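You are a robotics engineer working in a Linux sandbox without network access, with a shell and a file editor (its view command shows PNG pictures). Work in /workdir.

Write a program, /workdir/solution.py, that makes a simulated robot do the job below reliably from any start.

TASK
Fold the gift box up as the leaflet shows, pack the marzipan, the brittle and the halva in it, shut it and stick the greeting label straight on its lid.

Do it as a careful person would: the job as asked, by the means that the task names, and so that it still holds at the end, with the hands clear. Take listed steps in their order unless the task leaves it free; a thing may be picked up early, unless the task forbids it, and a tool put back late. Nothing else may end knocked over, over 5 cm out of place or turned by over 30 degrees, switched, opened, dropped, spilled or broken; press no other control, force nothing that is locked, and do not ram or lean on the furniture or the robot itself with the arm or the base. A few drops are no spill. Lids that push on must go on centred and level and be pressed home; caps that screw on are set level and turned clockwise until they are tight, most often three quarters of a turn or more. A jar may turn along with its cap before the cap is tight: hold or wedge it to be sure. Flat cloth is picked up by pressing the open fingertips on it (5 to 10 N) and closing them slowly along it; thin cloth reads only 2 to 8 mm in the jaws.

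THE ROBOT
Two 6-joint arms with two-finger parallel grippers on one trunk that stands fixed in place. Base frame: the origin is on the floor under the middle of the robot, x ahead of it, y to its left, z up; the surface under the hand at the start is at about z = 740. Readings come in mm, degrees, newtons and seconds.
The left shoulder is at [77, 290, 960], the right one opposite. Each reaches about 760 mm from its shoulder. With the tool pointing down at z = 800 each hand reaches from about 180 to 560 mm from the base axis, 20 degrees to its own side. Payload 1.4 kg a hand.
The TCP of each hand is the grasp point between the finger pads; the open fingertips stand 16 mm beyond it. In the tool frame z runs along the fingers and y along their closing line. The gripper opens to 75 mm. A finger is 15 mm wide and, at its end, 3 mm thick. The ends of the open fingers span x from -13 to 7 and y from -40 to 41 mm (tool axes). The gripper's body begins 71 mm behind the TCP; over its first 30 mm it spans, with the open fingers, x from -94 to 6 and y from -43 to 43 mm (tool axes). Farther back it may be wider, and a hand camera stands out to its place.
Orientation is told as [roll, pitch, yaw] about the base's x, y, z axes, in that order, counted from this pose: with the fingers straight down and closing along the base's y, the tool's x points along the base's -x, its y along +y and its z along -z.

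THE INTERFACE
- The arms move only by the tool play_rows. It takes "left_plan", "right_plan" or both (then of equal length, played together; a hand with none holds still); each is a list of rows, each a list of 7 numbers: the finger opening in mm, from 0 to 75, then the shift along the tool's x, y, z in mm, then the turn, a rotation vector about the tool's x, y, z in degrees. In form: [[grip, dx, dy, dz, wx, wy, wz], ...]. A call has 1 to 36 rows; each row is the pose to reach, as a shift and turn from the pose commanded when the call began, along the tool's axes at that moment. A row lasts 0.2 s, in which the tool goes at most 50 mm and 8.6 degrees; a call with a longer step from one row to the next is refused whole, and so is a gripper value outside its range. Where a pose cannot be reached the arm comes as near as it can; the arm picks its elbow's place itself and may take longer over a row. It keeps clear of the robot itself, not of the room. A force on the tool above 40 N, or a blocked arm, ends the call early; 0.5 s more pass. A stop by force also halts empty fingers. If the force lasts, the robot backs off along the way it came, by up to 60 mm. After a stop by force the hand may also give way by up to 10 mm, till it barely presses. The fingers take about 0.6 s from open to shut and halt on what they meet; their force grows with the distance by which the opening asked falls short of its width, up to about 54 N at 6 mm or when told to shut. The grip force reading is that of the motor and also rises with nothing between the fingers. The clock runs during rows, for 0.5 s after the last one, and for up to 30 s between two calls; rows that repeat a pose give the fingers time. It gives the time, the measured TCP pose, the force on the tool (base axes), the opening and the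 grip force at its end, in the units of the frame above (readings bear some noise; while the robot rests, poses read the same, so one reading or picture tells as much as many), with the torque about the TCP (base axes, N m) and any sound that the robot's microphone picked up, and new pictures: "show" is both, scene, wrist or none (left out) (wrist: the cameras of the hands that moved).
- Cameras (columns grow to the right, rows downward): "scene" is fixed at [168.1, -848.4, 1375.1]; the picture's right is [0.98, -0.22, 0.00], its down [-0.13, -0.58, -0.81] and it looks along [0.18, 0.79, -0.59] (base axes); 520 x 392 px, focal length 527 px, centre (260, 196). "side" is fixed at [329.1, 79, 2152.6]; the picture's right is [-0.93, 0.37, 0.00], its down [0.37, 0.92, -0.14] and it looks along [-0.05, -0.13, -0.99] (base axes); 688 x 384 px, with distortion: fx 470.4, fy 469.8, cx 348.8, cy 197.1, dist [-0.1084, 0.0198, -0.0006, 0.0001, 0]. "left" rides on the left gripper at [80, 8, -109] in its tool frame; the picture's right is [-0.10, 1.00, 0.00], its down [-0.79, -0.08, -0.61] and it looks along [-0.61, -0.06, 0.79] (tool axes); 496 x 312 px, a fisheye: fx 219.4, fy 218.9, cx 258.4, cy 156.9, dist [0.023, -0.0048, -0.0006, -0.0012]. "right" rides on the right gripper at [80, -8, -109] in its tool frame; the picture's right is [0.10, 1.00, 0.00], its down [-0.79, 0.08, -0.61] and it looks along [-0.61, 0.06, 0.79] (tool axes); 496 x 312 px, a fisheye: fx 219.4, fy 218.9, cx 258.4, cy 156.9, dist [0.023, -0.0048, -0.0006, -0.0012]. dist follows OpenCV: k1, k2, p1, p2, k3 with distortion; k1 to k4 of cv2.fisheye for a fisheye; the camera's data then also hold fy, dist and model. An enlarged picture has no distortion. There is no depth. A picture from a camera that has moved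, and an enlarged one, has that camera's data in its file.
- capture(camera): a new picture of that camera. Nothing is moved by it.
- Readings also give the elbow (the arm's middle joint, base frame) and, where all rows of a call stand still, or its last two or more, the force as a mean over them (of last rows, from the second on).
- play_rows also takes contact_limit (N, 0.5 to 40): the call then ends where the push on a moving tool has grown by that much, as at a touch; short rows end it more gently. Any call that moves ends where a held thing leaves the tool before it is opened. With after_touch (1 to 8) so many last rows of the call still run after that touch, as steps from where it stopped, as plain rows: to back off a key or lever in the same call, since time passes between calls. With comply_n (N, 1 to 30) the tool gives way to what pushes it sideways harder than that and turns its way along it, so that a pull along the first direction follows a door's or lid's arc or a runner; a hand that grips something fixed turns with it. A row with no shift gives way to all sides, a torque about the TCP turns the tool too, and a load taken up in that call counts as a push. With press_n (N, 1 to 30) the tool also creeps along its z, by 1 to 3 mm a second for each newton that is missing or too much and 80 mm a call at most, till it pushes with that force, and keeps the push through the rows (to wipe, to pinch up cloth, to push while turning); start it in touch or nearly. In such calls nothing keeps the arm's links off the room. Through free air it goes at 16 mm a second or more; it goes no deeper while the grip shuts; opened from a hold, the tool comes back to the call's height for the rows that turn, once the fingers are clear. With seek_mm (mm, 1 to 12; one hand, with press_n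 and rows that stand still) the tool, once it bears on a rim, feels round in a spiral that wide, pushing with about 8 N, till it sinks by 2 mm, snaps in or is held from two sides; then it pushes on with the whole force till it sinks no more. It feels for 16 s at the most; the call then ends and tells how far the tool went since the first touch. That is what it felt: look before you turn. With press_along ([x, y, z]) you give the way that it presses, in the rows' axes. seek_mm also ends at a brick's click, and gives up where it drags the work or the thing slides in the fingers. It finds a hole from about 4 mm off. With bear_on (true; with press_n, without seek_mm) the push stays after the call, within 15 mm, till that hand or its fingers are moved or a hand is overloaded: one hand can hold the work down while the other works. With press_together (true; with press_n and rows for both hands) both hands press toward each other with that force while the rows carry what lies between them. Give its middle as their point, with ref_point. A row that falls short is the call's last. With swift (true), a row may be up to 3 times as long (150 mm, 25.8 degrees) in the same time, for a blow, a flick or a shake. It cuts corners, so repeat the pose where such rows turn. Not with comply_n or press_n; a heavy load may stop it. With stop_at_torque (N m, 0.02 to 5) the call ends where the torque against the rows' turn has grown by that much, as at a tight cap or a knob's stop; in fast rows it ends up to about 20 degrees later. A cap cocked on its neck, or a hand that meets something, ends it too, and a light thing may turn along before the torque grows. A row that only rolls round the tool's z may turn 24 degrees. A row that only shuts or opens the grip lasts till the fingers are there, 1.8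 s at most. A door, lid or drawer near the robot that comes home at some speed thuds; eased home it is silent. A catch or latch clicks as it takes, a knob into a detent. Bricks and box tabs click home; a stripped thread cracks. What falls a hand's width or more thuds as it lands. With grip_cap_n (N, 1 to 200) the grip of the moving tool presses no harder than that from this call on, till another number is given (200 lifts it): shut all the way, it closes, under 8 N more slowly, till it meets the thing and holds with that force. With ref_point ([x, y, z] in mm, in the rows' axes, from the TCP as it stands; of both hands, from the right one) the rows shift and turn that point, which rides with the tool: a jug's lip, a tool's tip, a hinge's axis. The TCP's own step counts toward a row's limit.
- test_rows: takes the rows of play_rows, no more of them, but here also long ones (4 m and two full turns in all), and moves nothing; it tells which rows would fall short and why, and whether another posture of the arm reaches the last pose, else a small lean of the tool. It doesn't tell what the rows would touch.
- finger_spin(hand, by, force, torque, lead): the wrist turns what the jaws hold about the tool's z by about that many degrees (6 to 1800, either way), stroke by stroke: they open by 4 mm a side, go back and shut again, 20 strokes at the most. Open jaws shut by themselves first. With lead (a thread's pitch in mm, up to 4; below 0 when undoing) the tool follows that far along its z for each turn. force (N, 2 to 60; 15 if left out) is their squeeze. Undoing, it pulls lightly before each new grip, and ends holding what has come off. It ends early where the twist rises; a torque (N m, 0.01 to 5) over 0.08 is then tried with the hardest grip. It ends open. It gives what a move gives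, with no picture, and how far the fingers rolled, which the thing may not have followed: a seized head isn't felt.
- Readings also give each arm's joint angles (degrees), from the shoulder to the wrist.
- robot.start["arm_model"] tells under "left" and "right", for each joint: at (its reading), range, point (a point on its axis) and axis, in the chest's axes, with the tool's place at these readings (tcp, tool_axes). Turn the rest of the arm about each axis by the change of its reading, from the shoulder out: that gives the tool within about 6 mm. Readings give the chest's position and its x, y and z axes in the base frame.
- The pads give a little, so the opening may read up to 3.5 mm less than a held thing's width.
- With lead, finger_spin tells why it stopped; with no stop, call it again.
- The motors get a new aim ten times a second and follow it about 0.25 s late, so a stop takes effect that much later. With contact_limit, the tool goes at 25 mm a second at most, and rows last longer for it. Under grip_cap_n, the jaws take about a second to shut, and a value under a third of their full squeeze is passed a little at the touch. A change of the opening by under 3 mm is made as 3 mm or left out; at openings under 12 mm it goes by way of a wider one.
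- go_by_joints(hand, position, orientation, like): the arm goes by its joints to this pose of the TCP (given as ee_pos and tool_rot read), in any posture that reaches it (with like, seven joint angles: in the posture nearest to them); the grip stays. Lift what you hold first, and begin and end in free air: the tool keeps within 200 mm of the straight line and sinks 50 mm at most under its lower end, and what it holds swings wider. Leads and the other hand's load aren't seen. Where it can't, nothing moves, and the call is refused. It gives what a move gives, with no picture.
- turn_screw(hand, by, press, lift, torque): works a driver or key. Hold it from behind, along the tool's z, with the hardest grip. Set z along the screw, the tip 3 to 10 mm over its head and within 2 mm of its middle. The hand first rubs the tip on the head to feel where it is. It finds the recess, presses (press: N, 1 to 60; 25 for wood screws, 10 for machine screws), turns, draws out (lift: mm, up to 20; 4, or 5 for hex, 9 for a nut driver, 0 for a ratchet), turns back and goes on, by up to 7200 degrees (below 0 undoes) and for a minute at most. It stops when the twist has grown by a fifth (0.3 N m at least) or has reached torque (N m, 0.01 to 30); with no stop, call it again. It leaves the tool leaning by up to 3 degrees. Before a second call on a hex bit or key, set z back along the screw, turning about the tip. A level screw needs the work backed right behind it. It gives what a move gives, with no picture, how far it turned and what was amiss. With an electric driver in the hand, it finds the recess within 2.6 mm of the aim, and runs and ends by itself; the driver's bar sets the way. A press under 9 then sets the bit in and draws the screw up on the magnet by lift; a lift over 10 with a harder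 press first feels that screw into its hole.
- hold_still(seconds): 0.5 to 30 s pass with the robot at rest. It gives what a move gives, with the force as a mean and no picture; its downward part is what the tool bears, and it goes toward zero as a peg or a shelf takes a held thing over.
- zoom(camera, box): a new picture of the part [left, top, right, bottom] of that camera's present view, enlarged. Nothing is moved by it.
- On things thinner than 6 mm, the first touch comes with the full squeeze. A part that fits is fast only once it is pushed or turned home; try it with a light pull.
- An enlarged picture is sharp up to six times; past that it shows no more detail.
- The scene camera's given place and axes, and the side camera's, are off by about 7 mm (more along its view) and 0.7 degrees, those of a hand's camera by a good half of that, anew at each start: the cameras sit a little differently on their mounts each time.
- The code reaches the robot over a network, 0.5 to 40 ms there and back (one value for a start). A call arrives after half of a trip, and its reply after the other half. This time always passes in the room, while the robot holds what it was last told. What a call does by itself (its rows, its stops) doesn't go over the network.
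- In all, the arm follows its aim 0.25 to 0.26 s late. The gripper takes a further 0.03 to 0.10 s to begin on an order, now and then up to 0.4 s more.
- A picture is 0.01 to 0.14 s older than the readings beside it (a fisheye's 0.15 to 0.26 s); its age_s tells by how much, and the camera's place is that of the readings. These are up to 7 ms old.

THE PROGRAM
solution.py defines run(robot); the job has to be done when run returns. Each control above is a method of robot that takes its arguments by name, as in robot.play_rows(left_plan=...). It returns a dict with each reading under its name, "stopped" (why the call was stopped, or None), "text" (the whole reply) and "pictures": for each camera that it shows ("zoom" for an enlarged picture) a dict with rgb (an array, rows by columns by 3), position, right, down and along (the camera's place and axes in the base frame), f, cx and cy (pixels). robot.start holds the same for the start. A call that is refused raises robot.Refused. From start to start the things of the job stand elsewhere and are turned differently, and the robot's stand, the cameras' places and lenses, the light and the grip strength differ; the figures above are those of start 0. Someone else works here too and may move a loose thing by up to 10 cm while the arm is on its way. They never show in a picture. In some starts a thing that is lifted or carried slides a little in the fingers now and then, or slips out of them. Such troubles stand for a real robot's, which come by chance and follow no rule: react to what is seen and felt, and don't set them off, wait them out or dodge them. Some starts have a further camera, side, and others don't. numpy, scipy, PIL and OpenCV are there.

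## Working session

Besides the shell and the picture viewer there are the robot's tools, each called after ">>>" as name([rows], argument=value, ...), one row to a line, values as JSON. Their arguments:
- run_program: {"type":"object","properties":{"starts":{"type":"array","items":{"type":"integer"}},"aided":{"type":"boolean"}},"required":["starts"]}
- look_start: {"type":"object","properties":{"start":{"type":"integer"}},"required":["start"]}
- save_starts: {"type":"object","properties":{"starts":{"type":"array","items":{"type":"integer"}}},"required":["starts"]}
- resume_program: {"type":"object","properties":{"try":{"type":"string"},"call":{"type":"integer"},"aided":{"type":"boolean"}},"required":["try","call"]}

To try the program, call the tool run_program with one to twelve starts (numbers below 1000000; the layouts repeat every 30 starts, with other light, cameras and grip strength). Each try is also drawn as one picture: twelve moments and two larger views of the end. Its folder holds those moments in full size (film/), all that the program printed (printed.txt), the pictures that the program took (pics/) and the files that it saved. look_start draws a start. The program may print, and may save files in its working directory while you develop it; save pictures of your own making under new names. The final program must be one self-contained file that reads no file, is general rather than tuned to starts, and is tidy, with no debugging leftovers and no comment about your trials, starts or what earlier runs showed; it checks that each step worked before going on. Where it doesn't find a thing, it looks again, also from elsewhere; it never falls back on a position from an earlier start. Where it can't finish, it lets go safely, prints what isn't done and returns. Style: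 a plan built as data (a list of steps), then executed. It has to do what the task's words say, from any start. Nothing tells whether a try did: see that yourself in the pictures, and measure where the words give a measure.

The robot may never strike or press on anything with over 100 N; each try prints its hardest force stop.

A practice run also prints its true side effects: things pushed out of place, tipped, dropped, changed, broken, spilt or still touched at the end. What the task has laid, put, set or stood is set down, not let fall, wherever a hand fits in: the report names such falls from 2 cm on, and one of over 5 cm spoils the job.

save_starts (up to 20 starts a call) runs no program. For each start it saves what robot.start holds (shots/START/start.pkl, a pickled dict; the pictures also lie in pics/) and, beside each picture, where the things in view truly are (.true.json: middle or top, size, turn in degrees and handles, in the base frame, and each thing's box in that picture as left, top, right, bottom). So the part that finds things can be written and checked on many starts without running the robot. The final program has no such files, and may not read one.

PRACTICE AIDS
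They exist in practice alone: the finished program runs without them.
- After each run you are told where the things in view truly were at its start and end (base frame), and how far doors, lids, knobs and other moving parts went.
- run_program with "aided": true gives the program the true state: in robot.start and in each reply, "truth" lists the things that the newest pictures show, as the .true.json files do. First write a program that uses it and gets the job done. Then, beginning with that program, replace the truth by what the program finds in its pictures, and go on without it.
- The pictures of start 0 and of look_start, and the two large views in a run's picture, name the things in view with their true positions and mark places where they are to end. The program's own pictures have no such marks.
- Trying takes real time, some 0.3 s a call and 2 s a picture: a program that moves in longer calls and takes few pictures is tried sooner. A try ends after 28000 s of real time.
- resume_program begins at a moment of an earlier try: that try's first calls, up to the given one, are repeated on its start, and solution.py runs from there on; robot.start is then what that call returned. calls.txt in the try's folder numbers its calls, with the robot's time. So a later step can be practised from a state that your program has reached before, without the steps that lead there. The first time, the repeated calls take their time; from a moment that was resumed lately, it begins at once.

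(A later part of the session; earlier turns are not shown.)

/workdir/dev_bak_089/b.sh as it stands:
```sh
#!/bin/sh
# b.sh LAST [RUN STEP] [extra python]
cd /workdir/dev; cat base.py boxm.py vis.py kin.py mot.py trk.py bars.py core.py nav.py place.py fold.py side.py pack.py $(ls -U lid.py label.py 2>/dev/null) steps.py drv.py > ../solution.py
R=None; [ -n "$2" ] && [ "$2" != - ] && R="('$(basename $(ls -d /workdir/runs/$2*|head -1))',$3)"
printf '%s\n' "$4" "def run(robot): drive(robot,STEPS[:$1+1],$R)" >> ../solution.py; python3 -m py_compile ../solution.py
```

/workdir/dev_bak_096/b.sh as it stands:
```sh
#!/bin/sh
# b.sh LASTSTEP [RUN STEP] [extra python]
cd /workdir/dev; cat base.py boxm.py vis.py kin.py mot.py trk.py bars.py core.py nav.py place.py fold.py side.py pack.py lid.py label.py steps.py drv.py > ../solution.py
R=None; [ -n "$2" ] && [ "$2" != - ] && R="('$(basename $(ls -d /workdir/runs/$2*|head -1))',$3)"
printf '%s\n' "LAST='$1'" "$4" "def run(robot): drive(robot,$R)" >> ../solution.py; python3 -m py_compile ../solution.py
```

View /workdir/v/a.png

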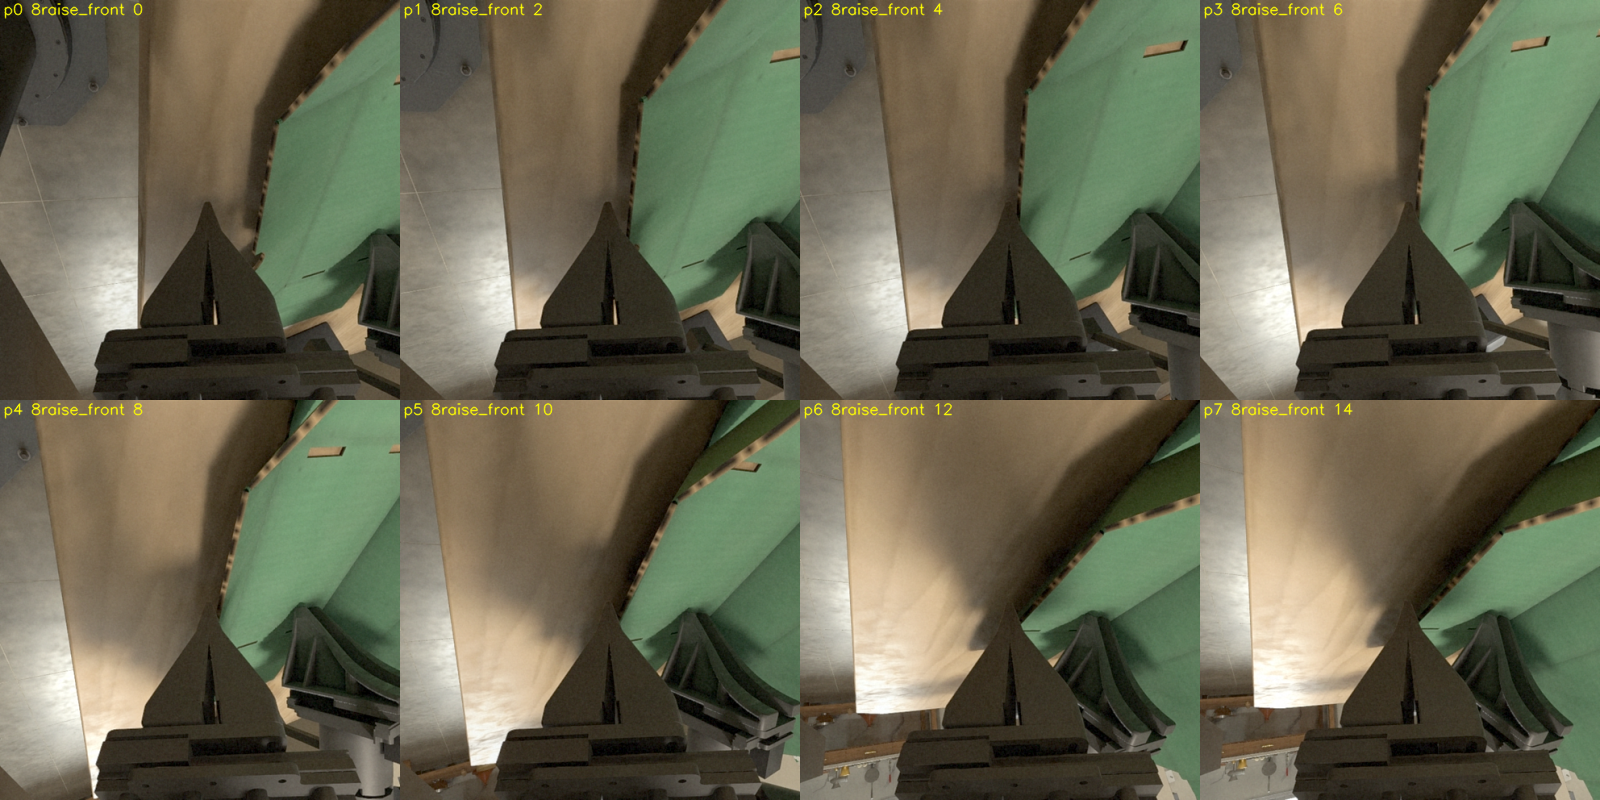

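```bash
cd /workdir; ls dev; wc -l dev/*.py; cat dev/b.sh
```

```text
all.py
b.sh
bars.py
base.py
boxm.py
cal.py
cal2.py
cal3.py
calfit.py
core.py
dbg.py
drv.py
dry.py
e1.py
e10.py
e11.py
e12.py
e13.py
e14.py
e15.py
e16.py
e2.py
e3.py
e4.py
e5.py
e6.py
e7.py
e8.py
e9.py
ed.py
fchk.py
fingerfit.py
fold.py
foot.py
geo.py
gfit.py
gfit2.py
gfit3.py
guard_d.pkl
keys.py
kin.py
label.py
lay.py
lg.sh
lib.py
lid.py
mk.sh
mot.py
nav.py
off.py
old_vis.py
ops.py
ortho.py
pack.py
place.py
plan.py
probe.py
sh2.py
show.py
side.py
steps.py
tchk.py
trk.py
vis.py
vv.py
x1.py
x2.py
    63 dev/all.py
    56 dev/bars.py
    38 dev/base.py
    62 dev/boxm.py
    22 dev/cal.py
    10 dev/cal2.py
    32 dev/cal3.py
    33 dev/calfit.py
   127 dev/core.py
    66 dev/dbg.py
   112 dev/drv.py
    17 dev/dry.py
    24 dev/e1.py
    27 dev/e10.py
    13 dev/e11.py
    23 dev/e12.py
    18 dev/e13.py
    22 dev/e14.py
    15 dev/e15.py
     9 dev/e16.py
    29 dev/e2.py
    19 dev/e3.py
    24 dev/e4.py
    20 dev/e5.py
    25 dev/e6.py
     6 dev/e7.py
    21 dev/e8.py
    14 dev/e9.py
     4 dev/ed.py
    15 dev/fchk.py
    43 dev/fingerfit.py
   159 dev/fold.py
    11 dev/foot.py
    53 dev/geo.py
    16 dev/gfit.py
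    11 dev/gfit2.py
    27 dev/gfit3.py
    25 dev/keys.py
    31 dev/kin.py
    57 dev/label.py
    11 dev/lay.py
    36 dev/lib.py
    46 dev/lid.py
   124 dev/mot.py
    69 dev/nav.py
    14 dev/off.py
    58 dev/old_vis.py
    33 dev/ops.py
     9 dev/ortho.py
    73 dev/pack.py
    40 dev/place.py
    17 dev/plan.py
    10 dev/probe.py
    17 dev/sh2.py
    17 dev/show.py
    69 dev/side.py
    62 dev/steps.py
    20 dev/tchk.py
   163 dev/trk.py
    30 dev/vis.py
     4 dev/vv.py
    17 dev/x1.py
    10 dev/x2.py
  2348 total
#!/bin/sh
# b.sh LASTSTEP [RUNS|-] [extra python]
cd /workdir/dev; cat base.py boxm.py vis.py kin.py mot.py trk.py bars.py core.py nav.py place.py fold.py side.py pack.py lid.py label.py steps.py drv.py > ../solution.py
R=None; [ -n "$2" ] && [ "$2" != - ] && R="'$2'"
printf '%s\n' "LAST='$1'" "$3" "def run(robot): drive(robot,$R)" >> ../solution.py; python3 -m py_compile ../solution.py
```

```bash
cd /workdir; cat dev/fold.py
```

```text
def prising(length,start,squeeze,top):
    """The way of a pad that lifts a flap by its edge: the flap's angle, distance from the hinge, height, squeeze, and press on the table."""
    edge=length*sincos(start)[1]-2; way=[(0,edge,0,0,4),(0,edge,0,squeeze,4),(0,edge,0,squeeze,4),(0,edge,0,squeeze,0)]
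    for a in np.linspace(start,top,9)[1:]:
        below=max(length*sincos(start)[0],np.interp(a,(30,65),(0,13)))
        way.append((a,length*sincos(a)[1]-2,length*sincos(a)[0]-below,squeeze*np.interp(a,(0,45,65),(1,.7,.1)),0))
    return way
EAR_REACH=472; EAR_SPAN=56.8
class Fold(Placing):
    def pads(s,way,**k):
        """Moves both outer finger pads alike beside the back ears; way: (y, z, squeeze, press). Returns where the pads are in the box frame."""
        pad={h:[1,S[h]*OPEN/2,15] for h in H}
        s.follow({h:[(at([88,S[h]*y,z+s.floor[h]],hand(h,14),pad[h]),OPEN,[0,-S[h]*f,-fz]) for y,z,f,fz in way] for h in H},**k)
        return {h:tf(inv(s.frame[h])@s.arm[h].pose(),pad[h]) for h in H}
    def prise_back_ears(s):
        """Lifts the back ears off the table by squeezing their edges between the hands' pads."""
        edge=YEAR+EAR_SPAN; s.floor={h:0 for h in H}
        s.aim(OPEN,**{h:[at([88,S[h]*(edge+12),z],hand(h,14),[1,S[h]*OPEN/2,15]) for z in (90,28)] for h in H})
        p=s.pads([(edge+12,12,0,0),(edge+12,-1.5,0,0),(edge+12,-1.5,0,4)],hold=1); s.floor={h:p[h][2]+1.5 for h in H}
        if min(s.ang['earBL'],s.ang['earBR'])>10: return s.pads([(edge+12,20,0,0)],hold=2)
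        s.pads([(edge-2,-1.5,0,4),(edge-2,-1.5,9,4)],mm=5,hold=1)
        arc=[(YEAR+EAR_SPAN*sincos(a)[1]-2,EAR_SPAN*sincos(a)[0]-3,9*(1-a/70),0) for a in (6,12,20,30,40)]
        s.pads([(edge-2,-1.5,9,0)]+arc,mm=5,hold=10); s.pads([(arc[-1][0]+4,arc[-1][1]-6,0,0),(edge+12,20,0,0)],mm=12,hold=2)
        s.ang.update(earBL=16,earBR=16); s.look(*H,scan=dict(earBL=(0,40),earBR=(0,40)))
    def ear_grip(s,h,wall,ear=58,slant=38,out=32,along=38,side=0,end='back'):
        """The tool's pose (box frame) with an ear between the pads, the fingers slanted in the ear's plane."""
        u,w=np.array([0,S[h],0.]),np.array([1,0,0.]); sign=1 if end=='back' else -1; si,co=sincos(sign*slant); name='ear'+end[0].upper()+LR[h]
        return frames({end:wall,name:ear})[name]@at([sign*(XW+along),S[h]*(YEAR+out),side],axes(-(co*u+si*w),si*u-co*w),[1,0,15])
    def flat_place(s):
        """The nearest place for the flat blank where both hands reach its back ears and have room there; None if it lies there."""
        now=np.array([*s.B[:2,3],yaw_of(s.B)]); shifts=np.array([(x,y,a) for x in range(-120,41,10) for y in range(-120,121,10) for a in range(-30,31,5)])
        places=now+shifts; far=places[:,0]+300*sincos(places[:,2])[1]+65*np.abs(sincos(places[:,2])[0]); still=np.flatnonzero(~shifts.any(1))[0]
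        cost=np.linalg.norm(shifts*[1,1,3],axis=1)*.3+4*np.maximum(0,np.where(shifts.any(1),16,3)-s.clearance(places,ROOM['flat']))
        cost+=5*np.maximum(0,far-max(far[still],545))+5*np.maximum(0,s.least_x-20-places[:,0])
        for h in H:
            ear=places[:,:2]+np.c_[np.cross([0,0,1],np.c_[sincos(places[:,2])[::-1]+(0*far,)])[:,:2]]*S[h]*140+np.c_[sincos(places[:,2])[::-1]]*90
            cost+=5*np.maximum(0,np.linalg.norm(ear-[60,S[h]*300],axis=1)-EAR_REACH-14*~shifts.any(1))
        best=np.argmin(cost)
        return None if best==still else planar(*places[best],CARD_Z)
    def drag_grip(s,h,place):
        """The easiest way (box frame) for a hand's fingertips to bear on the blank, both where it lies and at this place."""
        options=[(abs(pitch)+abs(x-10)*.1+abs(yaw-60)*.05,at([x,S[h]*100,HALF_T],Rz(-yaw_of(s.B@interp(np.eye(4),inv(s.B)@place,.5)))@hand(h,12,pitch,yaw)))
                 for x in (-35,10,50) for pitch in (0,-15) for yaw in (0,30,60,90)]
        return min(options,key=lambda o:o[0]+s.strain(h,s.B@o[1],s.B@up(o[1],70),place@o[1]))[1]
    def drag_blank(s):
        """Draws the flat blank, under the fingertips of both hands, to where its back wall can be raised."""
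        for _ in range(3):
            s.survey(); place=s.flat_place()
            if place is None: return
            print('   drag to',ints([*place[:2,3],yaw_of(place)]))
            pad={h:s.drag_grip(h,place) for h in H}; way=inv(s.B)@place; s.aim(**{h:[up(pad[h],70),up(pad[h],25)] for h in H})
            def pull(h):
                d=(s.frame[h]@way@pad[h]-s.frame[h]@pad[h])[:3,3]; return d/max(10,np.linalg.norm(d))*4-[0,0,5]
            s.move(mm=8,hold=2,**{h:[(s.frame[h]@pad[h],0),(s.frame[h]@pad[h],0,[0,0,-5])] for h in H})
            s.move(mm=200,deg=90,hold=2,**{h:[(s.frame[h]@interp(np.eye(4),way,t)@pad[h],0,pull(h)) for t in np.linspace(0,1,24)] for h in H})
            s.shift_box(place); s.follow({h:[(pad[h],0),(up(pad[h],50),0)] for h in H})
    def haul(s,grip,walls,place):
        """Takes both hands through their grips at these wall angles while they slide the box to a place. The box is then taken to lie where they really got."""
        way=inv(s.B)@place; shares=np.linspace(0,1,len(walls))
        s.follow({h:[(interp(np.eye(4),way,t)@up(grip(h,a),-1.5),0) for a,t in zip(walls,shares)] for h in H},hold=2)
        meant,got=(np.array([tf(T,TIP)[:2] for T in poses]) for poses in ([a.goal for a in s.arm.values()],[a.pose() for a in s.arm.values()]))
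        turn=np.degrees(np.angle(complex(*(got[0]-got[1]))/complex(*(meant[0]-meant[1]))))
        s.shift_box(planar(*got.mean(0),turn)@planar(*-meant.mean(0),0)@place); s.follow({h:[(up(grip(h,walls[-1]),-1.5),0)] for h in H},hold=2)
    def raise_back(s):
        """Takes the back wall by both ears, stands it up and carries the blank to the working place by it."""
        place=s.best_place('walls',390,415); place=s.B if place is None else place; print('   to',ints([*place[:2,3],yaw_of(place)]))
        s.pads([(YEAR+63,4,0,0)]+[(YEAR+EAR_SPAN*sincos(a)[1],EAR_SPAN*sincos(a)[0]-15,0,0) for a in (22,30,40,50,58)],mm=8,hold=1)
        def first(h,wall,out=32): return s.ear_grip(h,wall,58,0,out,28)
        s.follow({h:[(first(h,0,38),14),(first(h,0),14),(first(h,0),0)] for h in H},hold=2); s.gripping('an ear',*H)
        s.haul(first,(8,16,24,32,40,48),interp(s.B,place,.8))
        for h in H:
            s.follow({h:[(first(h,48),16)]+[(s.ear_grip(h,48),gap) for gap in (16,16,0)]},hold=2); s.gripping('an ear',h)
        s.haul(s.ear_grip,np.linspace(48,86,6),place)
        if apart(s.B,place)@[1,2]>12: s.haul(s.ear_grip,(86,86,86),place@interp(np.eye(4),inv(s.B)@place,.7))
        s.ang.update(back=86,earBL=58,earBR=58)
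    def crease_back(s):
        """One hand clamps its ear flat, the other pushes the other ear flat; then the first folds the wall far over, so that it stays upright."""
        def clamp(h,wall,out=33,along=40,side=0): return s.ear_grip(h,wall,0,62,out,along,side)@planar(0,0,180)
        def aside(h,y=180,z=110): return at([0,S[h]*y,z],hand(h,28,-10,-10))
        def release(h):
            s.holding={OTHER[h]}; s.ang['earB'+LR[h]]=34
            s.follow({h:[(s.ear_grip(h,86),26),(s.ear_grip(h,86),26),(s.ear_grip(h,86,out=70,along=70),26),(aside(h),OPEN)]},mm=20,deg=7,hold=3)
            s.look(h,scan={'back':(60,100),'earB'+LR[h]:(15,60)},moved=(15,15,5))
        h=min(H,key=lambda h:s.strain(h,s.B@clamp(h,86),s.B@clamp(h,143))); o=OTHER[h]; flat=partial(clamp,h); print('to',h)
        release(h); wall=s.ang['back']; s.ang['earB'+LR[h]]=2
        s.follow({h:[(flat(wall,75,85,18),OPEN),(flat(wall,62,55,18),OPEN),(flat(wall,33,34,16),OPEN)]},mm=14,deg=7,hold=1)
        s.follow({h:[(flat(wall,33,34,16*t),max(10,OPEN*t)) for t in (.7,.4,.1,0)]+[(flat(wall),10),(flat(wall),0)]},mm=8,hold=3); s.gripping('the ear',h)
        release(o); ear='earB'+LR[o]; way=s.stroke(o,ear,[(s.ang[ear]+22,8,-36,90),(-4,8,-36,90)],(XW+28,S[o]*(YEAR+40)),1)
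        s.follow({o:[(up(way[0][0],70),0)]},mm=25,deg=7); s.follow({o:[way[0][:2]]+way}); s.wait(5)
        s.follow({o:[way[0][:2],(up(way[0][0],70),0),(inv(s.B)@s.home_pose(o,(-20,250,160)),0)]},mm=25,deg=7)
        s.follow({h:[(flat(a),0) for a in (95,105,115,125,135,143)]},hold=1); s.wait(8)
        s.follow({h:[(flat(a),0) for a in (130,115,100,87)]+[(flat(87),60),(flat(87,side=12),60),(flat(87,70,80,12),60),(aside(h,z=140),OPEN)]},mm=15,deg=7)
        s.holding=set(); s.ang.update(back=80,earBL=8,earBR=8); s.survey(back=(0,100),earBL=(0,60),earBR=(0,60),lid=(0,40))
    def pin_pose(s,h): return at((28,S[h]*45,HALF_T),Rz(S[h]*24)@hand(h,41,0,90))
    def pin_base(s,h):
        """Pins the base where the front wall can be folded far over it."""
        T=s.pin_pose(h); s.hold(h,tf(T,TIP),T[:3,:3],13,20)
    def prise(s,h,x,root,length,start=0,top=68):
        """Gets a finger's pad against the edge of a flap and swings the flap up by it. Returns the height of the table as felt."""
        def pad(out,z,f=0,fz=0,lean=14): return at([x,S[h]*out,z],hand(h,lean,10*(x<-63)),[1,S[h]*20,15]),40,[0,-S[h]*f,-fz]
        beside=root+length+12; s.aim(40,**{h:[pad(beside,110)[0],pad(beside,30)[0]]})
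        s.follow({h:[pad(beside,12),pad(beside,-1.5),pad(beside,-1.5,0,4)]},hold=1); floor=max(-3,tf(inv(s.frame[h])@s.arm[h].pose(),[1,S[h]*20,15])[2])
        s.expect(floor<8,'the finger does not get down beside the flap')
        s.follow({h:[pad(root+r,floor+z,f,fz,np.interp(a,(8,30,45),(14,28,30))) for a,r,z,f,fz in prising(length,start,7,top)]},mm=6)
    def lift_front(s):
        """Prises a front ear up and raises the front wall by it, while the other hand pins the card."""
        def grip(h,slant,wall=0,out=33): return s.ear_grip(h,wall,58,slant,out,40,end='front')
        def cost(h,slant): return s.strain(h,s.B@grip(h,slant),s.B@grip(h,slant,45+.7*slant))-slant-3*s.ang['earF'+LR[h]]
        if s.ang['front']>14: return
        h,slant=min(product(H,(10,5,0,-5,-10)),key=lambda choice:cost(*choice)); o=OTHER[h]; ear='earF'+LR[h]; top=47+.7*slant; print('to',h,slant)
        s.hold(o,(-88,S[o]*45,HALF_T),hand(o,26,0,90),15,30); s.prise(h,-90,YEAR,EAR_SPAN,max(0,s.ang[ear]-5),60)
        s.follow({h:[(grip(h,slant,0,out),gap) for out,gap in ((38,24),(33,16),(33,0))]},hold=2); s.gripping('the ear',h)
        s.ang[ear]=58; s.holding.add(h); s.pin_base(o); s.holding={o}
        s.follow({h:[(grip(h,slant,a),0,2*frames({'front':a})['front'][:3,2]*a/top) for a in np.linspace(0,top,8)]},hold=1); s.wait(6); T=grip(h,slant,25)
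        s.follow({h:[(grip(h,slant,36),0),(T,0),(T,30),(T,30),(back_off(T,45),30),(up(back_off(T,60),40),30)]},mm=15,deg=7)
        s.ang.update({'front':24,ear:32}); s.survey(front=(0,45),**{ear:(0,50)}); s.expect(s.ang['front']>14,'the front wall did not rise')
    def flatten_front_ears(s):
        """Presses a bent front ear flat again; else it would catch on the table when its wall is folded over."""
        for h in sorted(H,key=lambda h:h in s.holding):
            ear='earF'+LR[h]
            if s.ang[ear]<17: continue
            if s.holding!={OTHER[h]}: s.let_go(h); s.pin_base(OTHER[h])
            way=s.stroke(h,ear,[(s.ang[ear]+18,4,8,0),(-10,10,8,0)],(-XW-20,S[h]*(YEAR+42)),1); first=way[0][0]
            s.aim(**{h:[up(first,80),up(first,25)]}); s.follow({h:way}); s.wait(6)
            s.follow({h:[(first,0),(up(first,70),0)]},mm=20); s.ang[ear]=10; s.survey(front=(10,70),**{ear:(0,40)})
    def push_front(s,top):
        """Gets a fingertip under the front wall and pushes the wall over to this angle, bearing upward so that the edge cannot jam."""
        def cost(h): return s.strain(h,s.B@at((-130,S[h]*28,5),hand(h,14,-20,90)))+s.strain(OTHER[h],s.B@s.pin_pose(OTHER[h]))+25*(h in s.holding)
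        h=min(H,key=cost); o=OTHER[h]; start=s.ang['front']; print('to',h)
        if s.holding!={o}: s.let_go(h); s.home(h); s.pin_base(o)
        keys=np.array([[np.interp(a,FRONT_KEYS[0],row) for row in FRONT_KEYS] for a in (start,*[a for a in FRONT_KEYS[0] if start+8<a<=top])])
        way=s.stroke(h,'front',keys[:,:4],[(-XW-r,S[h]*28) for r in keys[:,4]]); way=[(up(T,max(0,5-tf(T,TIP)[2])),0,force) for T,_,force in way]
        ready=planar(-14,0,0)@way[0][0]; s.aim(**{h:[up(ready,90),up(ready,30)]})
        s.follow({h:[(ready,0)]*2+way+[(*way[-1][:2],way[-1][2]*(1.6 if top>100 else 1))]},mm=8); s.wait(8 if top>100 else 2)
        back=[w[:2] for w in way[::-2] if tf(w[0],TIP)[0]>-85]; leave=[((-106,40,50),20),((-115,50,75),20),((-100,90,120),20)]
        s.follow({h:back+[(at(np.multiply(p,[1,S[h],1]),hand(h,lean,-16,85)),0) for p,lean in leave]},mm=18)
    def raise_front(s):
        """Pushes the front wall upright once, which leaves it high enough for its ears to be flattened."""
        if s.ang['front']>38 or max(s.ang['earFL'],s.ang['earFR'])<17: return
        s.push_front(95); s.ang.update(front=48); s.survey(front=(0,100)); s.expect(s.ang['front']>35,'the front wall slipped off the finger')
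    def crease_front(s):
        """Pushes the front wall far over, so that it stays upright."""
        s.push_front(146); s.let_go(*s.holding); s.ang.update(front=80); s.survey(front=(0,100),earFL=(0,45),earFR=(0,45))
    def crease_ear(s,h,wall):
        """Swings an ear far in, stroking it downward so that its wall stays upright. A finger of the other hand keeps the wall from tipping inward."""
        ear='ear'+wall+LR[h]; sign=1 if wall=='B' else -1; keys=EAR_KEYS[wall]; spots=[(sign*(XW+z),S[h]*(YEAR+r)) for z,r in ((28,31),(30,35),(23,38),(10,41))]
        if h in s.holding: s.let_go(h); s.home(h)
        s.hold(OTHER[h],(sign*5,-S[h]*45,HALF_T),hand(OTHER[h],25,0,90),14,OPEN)
        way=s.stroke(h,ear,[(s.ang[ear]-15,*keys[0][1:])]+keys[1:],spots); first=way[0][0]
        if wall=='B':
            s.aim(**{h:[at((10,S[h]*190,z),hand(h,45,-15)) for z in (120,75)]}); way=[(at((82,S[h]*172,54),hand(h,45,-4)),0)]+way
        else: s.aim(**{h:[back_off(first,90),back_off(first,45)]})
        s.follow({h:way}); s.wait(6)
        leave=s.stroke(h,ear,[keys[3],keys[2],(62,*keys[2][1:])],[spots[3],spots[3],spots[2]])
        s.follow({h:[w[:2] for w in leave]+[(back_off(leave[-1][0],80),0)]},mm=18)
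        s.ang[ear]=80; s.survey(**{ear:(0,100)})
EAR_KEYS=dict(F=[(0,14,-18,90),(45,22,-18,70),(95,40,-10,35),(147,48,-6,20)],B=[(0,45,0,0),(45,48,-6,0),(95,48,-24,0),(149,42,-44,0)])
# The front wall's angle, the pushing hand's lean, pitch and yaw, and its fingertip's distance from the hinge.
FRONT_KEYS=np.transpose([(15,14,-18,90,56),(45,14,-28,90,52),(70,20,-25,86,49),(95,32,-20,78,46),(115,38,-15,50,46),(146,40,-15,22,46)])
```

```bash
cd /workdir; cat dev/core.py
```

```text
S=dict(left=1,right=-1); LR=dict(left='L',right='R'); OTHER=dict(left='right',right='left')
OPEN=75; TABLE=740.; CARD_Z=741.5
CREASE=.0138
class Trouble(Exception):
    """A step did not go as planned."""
def sincos(a): return np.sin(np.radians(a)),np.cos(np.radians(a))
def axes(z,x):
    z=np.array(z,float)/np.linalg.norm(z); x=np.array(x,float); x=x-z*(x@z); x/=np.linalg.norm(x)
    return np.stack([x,np.cross(z,x),z],1)
def hand(h,lean,pitch=0,yaw=0):
    """Tool axes: leaning outward, pitched (below 0 the fingers point ahead), and turned so that the camera goes outward."""
    return Rx(-S[h]*lean)@Ry(pitch)@Rz(-S[h]*yaw)@R0
def up(T,z): return planar(0,0,0,z)@T
def back_off(T,d): return T@planar(0,0,0,-d)
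def yaw_of(T): return np.degrees(np.arctan2(T[1,0],T[0,0]))
def finger_points(gap):
    z=np.linspace(15,-50,27); edge=np.interp(-z,[-15,-6,15,30,40,43],[-4,-14,-35,-55,-75,-94]); thick=np.interp(-z,[-15,0,12,30,50],[3,5.3,7.6,15,24])
    P=np.vstack([np.c_[edge,0*z+3,z],np.c_[0*z+6,thick,z]])+[0,gap/2,0]
    return np.vstack([P,P*[1,-1,1]])
def touch(F,panel,R,spot,side=-1,gap=0):
    """The tool's pose with its tip at a spot of a panel and the fingers just touching the outer (-1) or inner (1) face."""
    T=at([*spot,0],F[:3,:3].T@R); P=tf(T,finger_points(gap))
    T[2,3]+=side*(HALF_T-(P[outside(panel,P)<.5,2]*side).min())
    return F@T
class Core:
    def __init__(s,robot):
        s.robot=robot; s.bot=Bot(robot); s.arm=s.bot.arm; s.B=planar(350,-30,0,CARD_Z); s.ang={n:0. for n in NAMES}
        s.frame={}; s.packed={}; s.calibrated=False; s.label=None; s.locked=set(); s.labelled=False; s.holding=set(); s.error=(8,3.5)
    def move(s,**k): return s.bot.move(**k)
    def view(s,camera):
        p=s.robot.capture(camera=camera)['pictures'][camera]; hands=[(a.pose(),a.gap,h==camera) for h,a in s.arm.items()]
        if camera not in H: return View(p,camT(p),hands,None,(8,.8))
        a=s.arm[camera]; return View(p,a.camera(p),hands,tf(a.pose(),TIP),s.error)
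    def look(s,*hs,scan={},moved=None,must=True):
        """Finds the box afresh with these hands' cameras; scan: hinges that have been worked, with the range they may be in."""
        views=[s.view(h) for h in hs]; moved=moved or ((3,3,1) if s.holding else (10,10,3))
        spread={n:2. for n in NAMES if s.ang[n]>5}; spread.update({n:12. for n in scan})
        def fit(B,reaches):
            f=Fit(views,B,s.ang).refine(spread,moved,reaches)
            for n,(low,high) in scan.items(): f.scan(n,low,high)
            return f.refine({**spread,**{n:5. for n in scan}},(3,3,1),(6,4,2.5)) if scan else f
        f=fit(s.B,(14,8,5,3,2.5))
        if f.share<.8 and must:
            f=max([f]+[fit(B,(20,12,8,5,3,2.5)) for B in search(views,s.B,s.ang,24 if s.holding else 120,10 if s.holding else 35,3)],key=Fit.score)
        s.seen(hs,f)
        if not f.sound():
            if must: raise Trouble('the box is not to be made out')
            return f
        s.frame={h:E@inv(s.B)@f.B for h,E in s.frame.items()}|{h:E@f.B for h,E in zip(hs,f.shifts)}; s.B,s.ang=f.B,f.ang
        return f
    def seen(s,hs,f): pass
    def shift_box(s,place): s.frame={h:E@inv(s.B)@place for h,E in s.frame.items()}; s.B=place
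    def home_pose(s,h,spot=(-25,160,185)):
        """Where a hand waits beside the box and looks at it, not too close to its own shoulder."""
        T=s.B@at(np.multiply(spot,[1,S[h],1]),hand(h,15,0,75))
        T[0,3]=max(T[0,3],77+np.sqrt(max(0,255**2-(S[h]*T[1,3]-290)**2)))
        return T
    def home(s,*hs):
        s.move(mm=35,deg=7,hold=2,**{h:(s.home_pose(h),None if h in s.bot.carrying else OPEN) for h in hs})
        for h in hs:
            if s.arm[h].lost: s.bot.resync(h)
    def park(s,h): s.move(mm=35,deg=7,**{h:s.home_pose(h,(-25,235,190))})
    def survey(s,**scan):
        free=[h for h in H if h not in s.holding]; s.home(*free)
        return s.look(*free,scan=scan)
    def aim(s,grip=0,**poses):
        """Goes to these poses (box frame, the last near the work) and measures there how the box lies for each hand."""
        s.move(mm=35,deg=7,hold=2,**{h:[(s.frame[h]@T,grip) for T in Ts] for h,Ts in poses.items()})
        s.look(*poses,must=False)
    def hold(s,h,spot,R,force=11,gap=0):
        """Pins the card to the table with the fingertips."""
        T=at(spot,R)
        if h in s.holding: s.holding.remove(h); s.move(mm=25,**{h:[s.arm[h].goal,up(s.arm[h].goal,30)]})
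        else: s.move(mm=35,deg=7,**{h:(s.frame[h]@up(T,110),gap)})
        s.aim(gap,**{h:[up(T,30)]}); T=s.frame[h]@T
        s.move(mm=8,hold=2,**{h:[(up(T,10),gap),(T,gap),(T,gap,[0,0,-6])]}); e=s.bot.err(h)[2]; T=up(T,e)
        s.move(mm=8,**{h:[(up(T,2),gap,[0,0,-6]),(T,gap,[0,0,-force])]}); s.holding.add(h); print('   hold',round(e,1),round(s.bot.err(h)[2],1),ints(s.bot.r[h+'_wrist_force']))
    def let_go(s,h):
        if h in s.holding:
            T=s.arm[h].goal; s.holding.remove(h); gap=s.arm[h].grip or 30*(s.arm[h].gap>1)
            s.move(mm=25,kw=dict(grip_cap_n=200),**{h:[T,(T,gap),(T,gap),back_off(T,15),up(back_off(T,70),50)]})
    def stroke(s,h,panel,keys,spot,side=-1,push=1.,gap=0):
        """Waypoints (box frame) that swing a panel through keys of (angle, lean, pitch, yaw), with the force its crease takes."""
        keys=np.c_[keys,np.broadcast_to(spot,(len(keys),2))]; p=PANELS[panel]; way=[]; width=np.ptp(p['poly']@p['axis'][:2])
        for t in np.linspace(0,len(keys)-1,int(np.abs(np.diff(keys[:,0])).sum()/9)+2):
            a,*turn,x,y=[np.interp(t,range(len(keys)),k) for k in keys.T]; F=frames({**s.ang,panel:a})[panel]
            radius=np.linalg.norm(np.cross([x,y,0]-p['piv'],p['axis'])); bend=max(0,min(a-s.ang[panel],max(.45*a,15))) if side<0 else -15
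            way.append((touch(F,panel,hand(h,*turn),(x,y),side,gap),gap,F[:3,2]*push*CREASE*width*bend/radius))
        return way[:1]*2+way
    def follow(s,ways,**k):
        return s.move(**{'mm':10,**k},**{h:[(s.frame[h]@w[0],w[1],s.frame[h][:3,:3]@(w[2] if len(w)>2 else np.zeros(3))) for w in way] for h,way in ways.items()})
    def expect(s,ok,otherwise):
        if not ok: raise Trouble(otherwise)
    def gripping(s,what,*hs): s.expect(min(s.arm[h].gap for h in hs)>.8,what+' is not in the jaws')
    def wait(s,seconds): s.bot.take(s.robot.hold_still(seconds=seconds))
    # ---- finding the blank and calibrating the arms on it
    def find_blank(s):
        views=[s.view(c) for c in s.robot.start['pictures']]
        fits=[Fit(views,B,s.ang).refine({},(15,15,5),(24,16,10,6,4,2.5)) for B in search(views,planar(350,-30,0,CARD_Z),s.ang,220,45,2)]
        f=max(fits,key=Fit.score)
        if not f.sound(): raise Trouble('the blank is not to be made out')
        s.B=f.B; s.frame={h:s.B for h in H}; s.least_x=s.B[0,3]-65-.9*abs(yaw_of(s.B))
    def calibrate(s):
        """Looks at the flat blank from several postures and fits each arm's joint offsets and camera mount."""
        x,y=np.clip(s.B[0,3]+50,340,420),s.B[1,3]*.7; shots={h:[] for h in H}
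        s.move(mm=35,deg=7,**{h:T_(a.pose()[:3,:3],np.r_[a.pose()[:2,3],max(a.pose()[2,3],950)]) for h,a in s.arm.items()})
        for dx,dy,z,*turn in ((-20,150,930,10,0,0),(20,120,870,0,-25,-20),(-30,170,860,48,5,0),(30,180,875,30,-25,25),(-40,150,885,20,-5,85),(10,165,845,20,0,10)):
            s.move(mm=35,deg=7,hold=3,**{h:(T_(hand(h,*turn),[x+dx,y+S[h]*dy,z]),OPEN) for h in H})
            for h,a in s.arm.items():
                v=s.view(h); f=Fit([v],s.B,s.ang).refine({},(.01,.01,.01),(26,18,12,8,5,3,2.5))
                if f.sound(): shots[h].append((a.q.copy(),a.bend(a.q,a.lag())-a.off,inv(a.K.fk(a.q))@camT(v.p),inv(f.shifts[0]@s.B)@v.C,np.abs(a.qc-a.q),v.p))
        if min(map(len,shots.values()))<4: raise Trouble('too few views of the blank')
        mounts={h:fit_mount([t[5] for t in shots[h]],shots[h][0][2],OPEN) for h in H}
        def misses(x):
            out=[]
            for h,own in zip(H,x[3:].reshape(2,12)):
                out.append(np.linalg.cholesky(mounts[h][1]).T@(own[6:]-mounts[h][0]))
                for q,bend,X,C,_,_ in shots[h]:
                    model=s.arm[h].K.fk(q+bend+own[:6]); true=s.B@planar(*x[:3])@C@inv(X@delta(own[6:]))
                    out.append(np.r_[tf(true,TIP)-tf(model,TIP),logR(true[:3,:3]@model[:3,:3].T)*4])
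            return np.ravel(out)*2
        own=np.r_[1/np.array([1,1.2,1.2,2,1.5,2]),np.zeros(6)]
        x,r,_=robust_fit(misses,np.r_[np.zeros(9),mounts['left'][0],np.zeros(6),mounts['right'][0]],2,3,np.r_[1/6,1/6,1,own,own])
        if np.percentile(np.abs(r),90)>14: raise Trouble('the views of the blank disagree')
        for h,own in zip(H,x[3:].reshape(2,12)):
            a=s.arm[h]; a.off,a.mount=own[:6],own[6:]; a.goal=a.pose(); a.dead=(DEAD+np.median([t[4] for t in shots[h]],0))/2
        s.B=s.B@planar(*x[:3]); s.frame={h:s.B for h in H}; s.error=(4,1.2); s.calibrated=True
```

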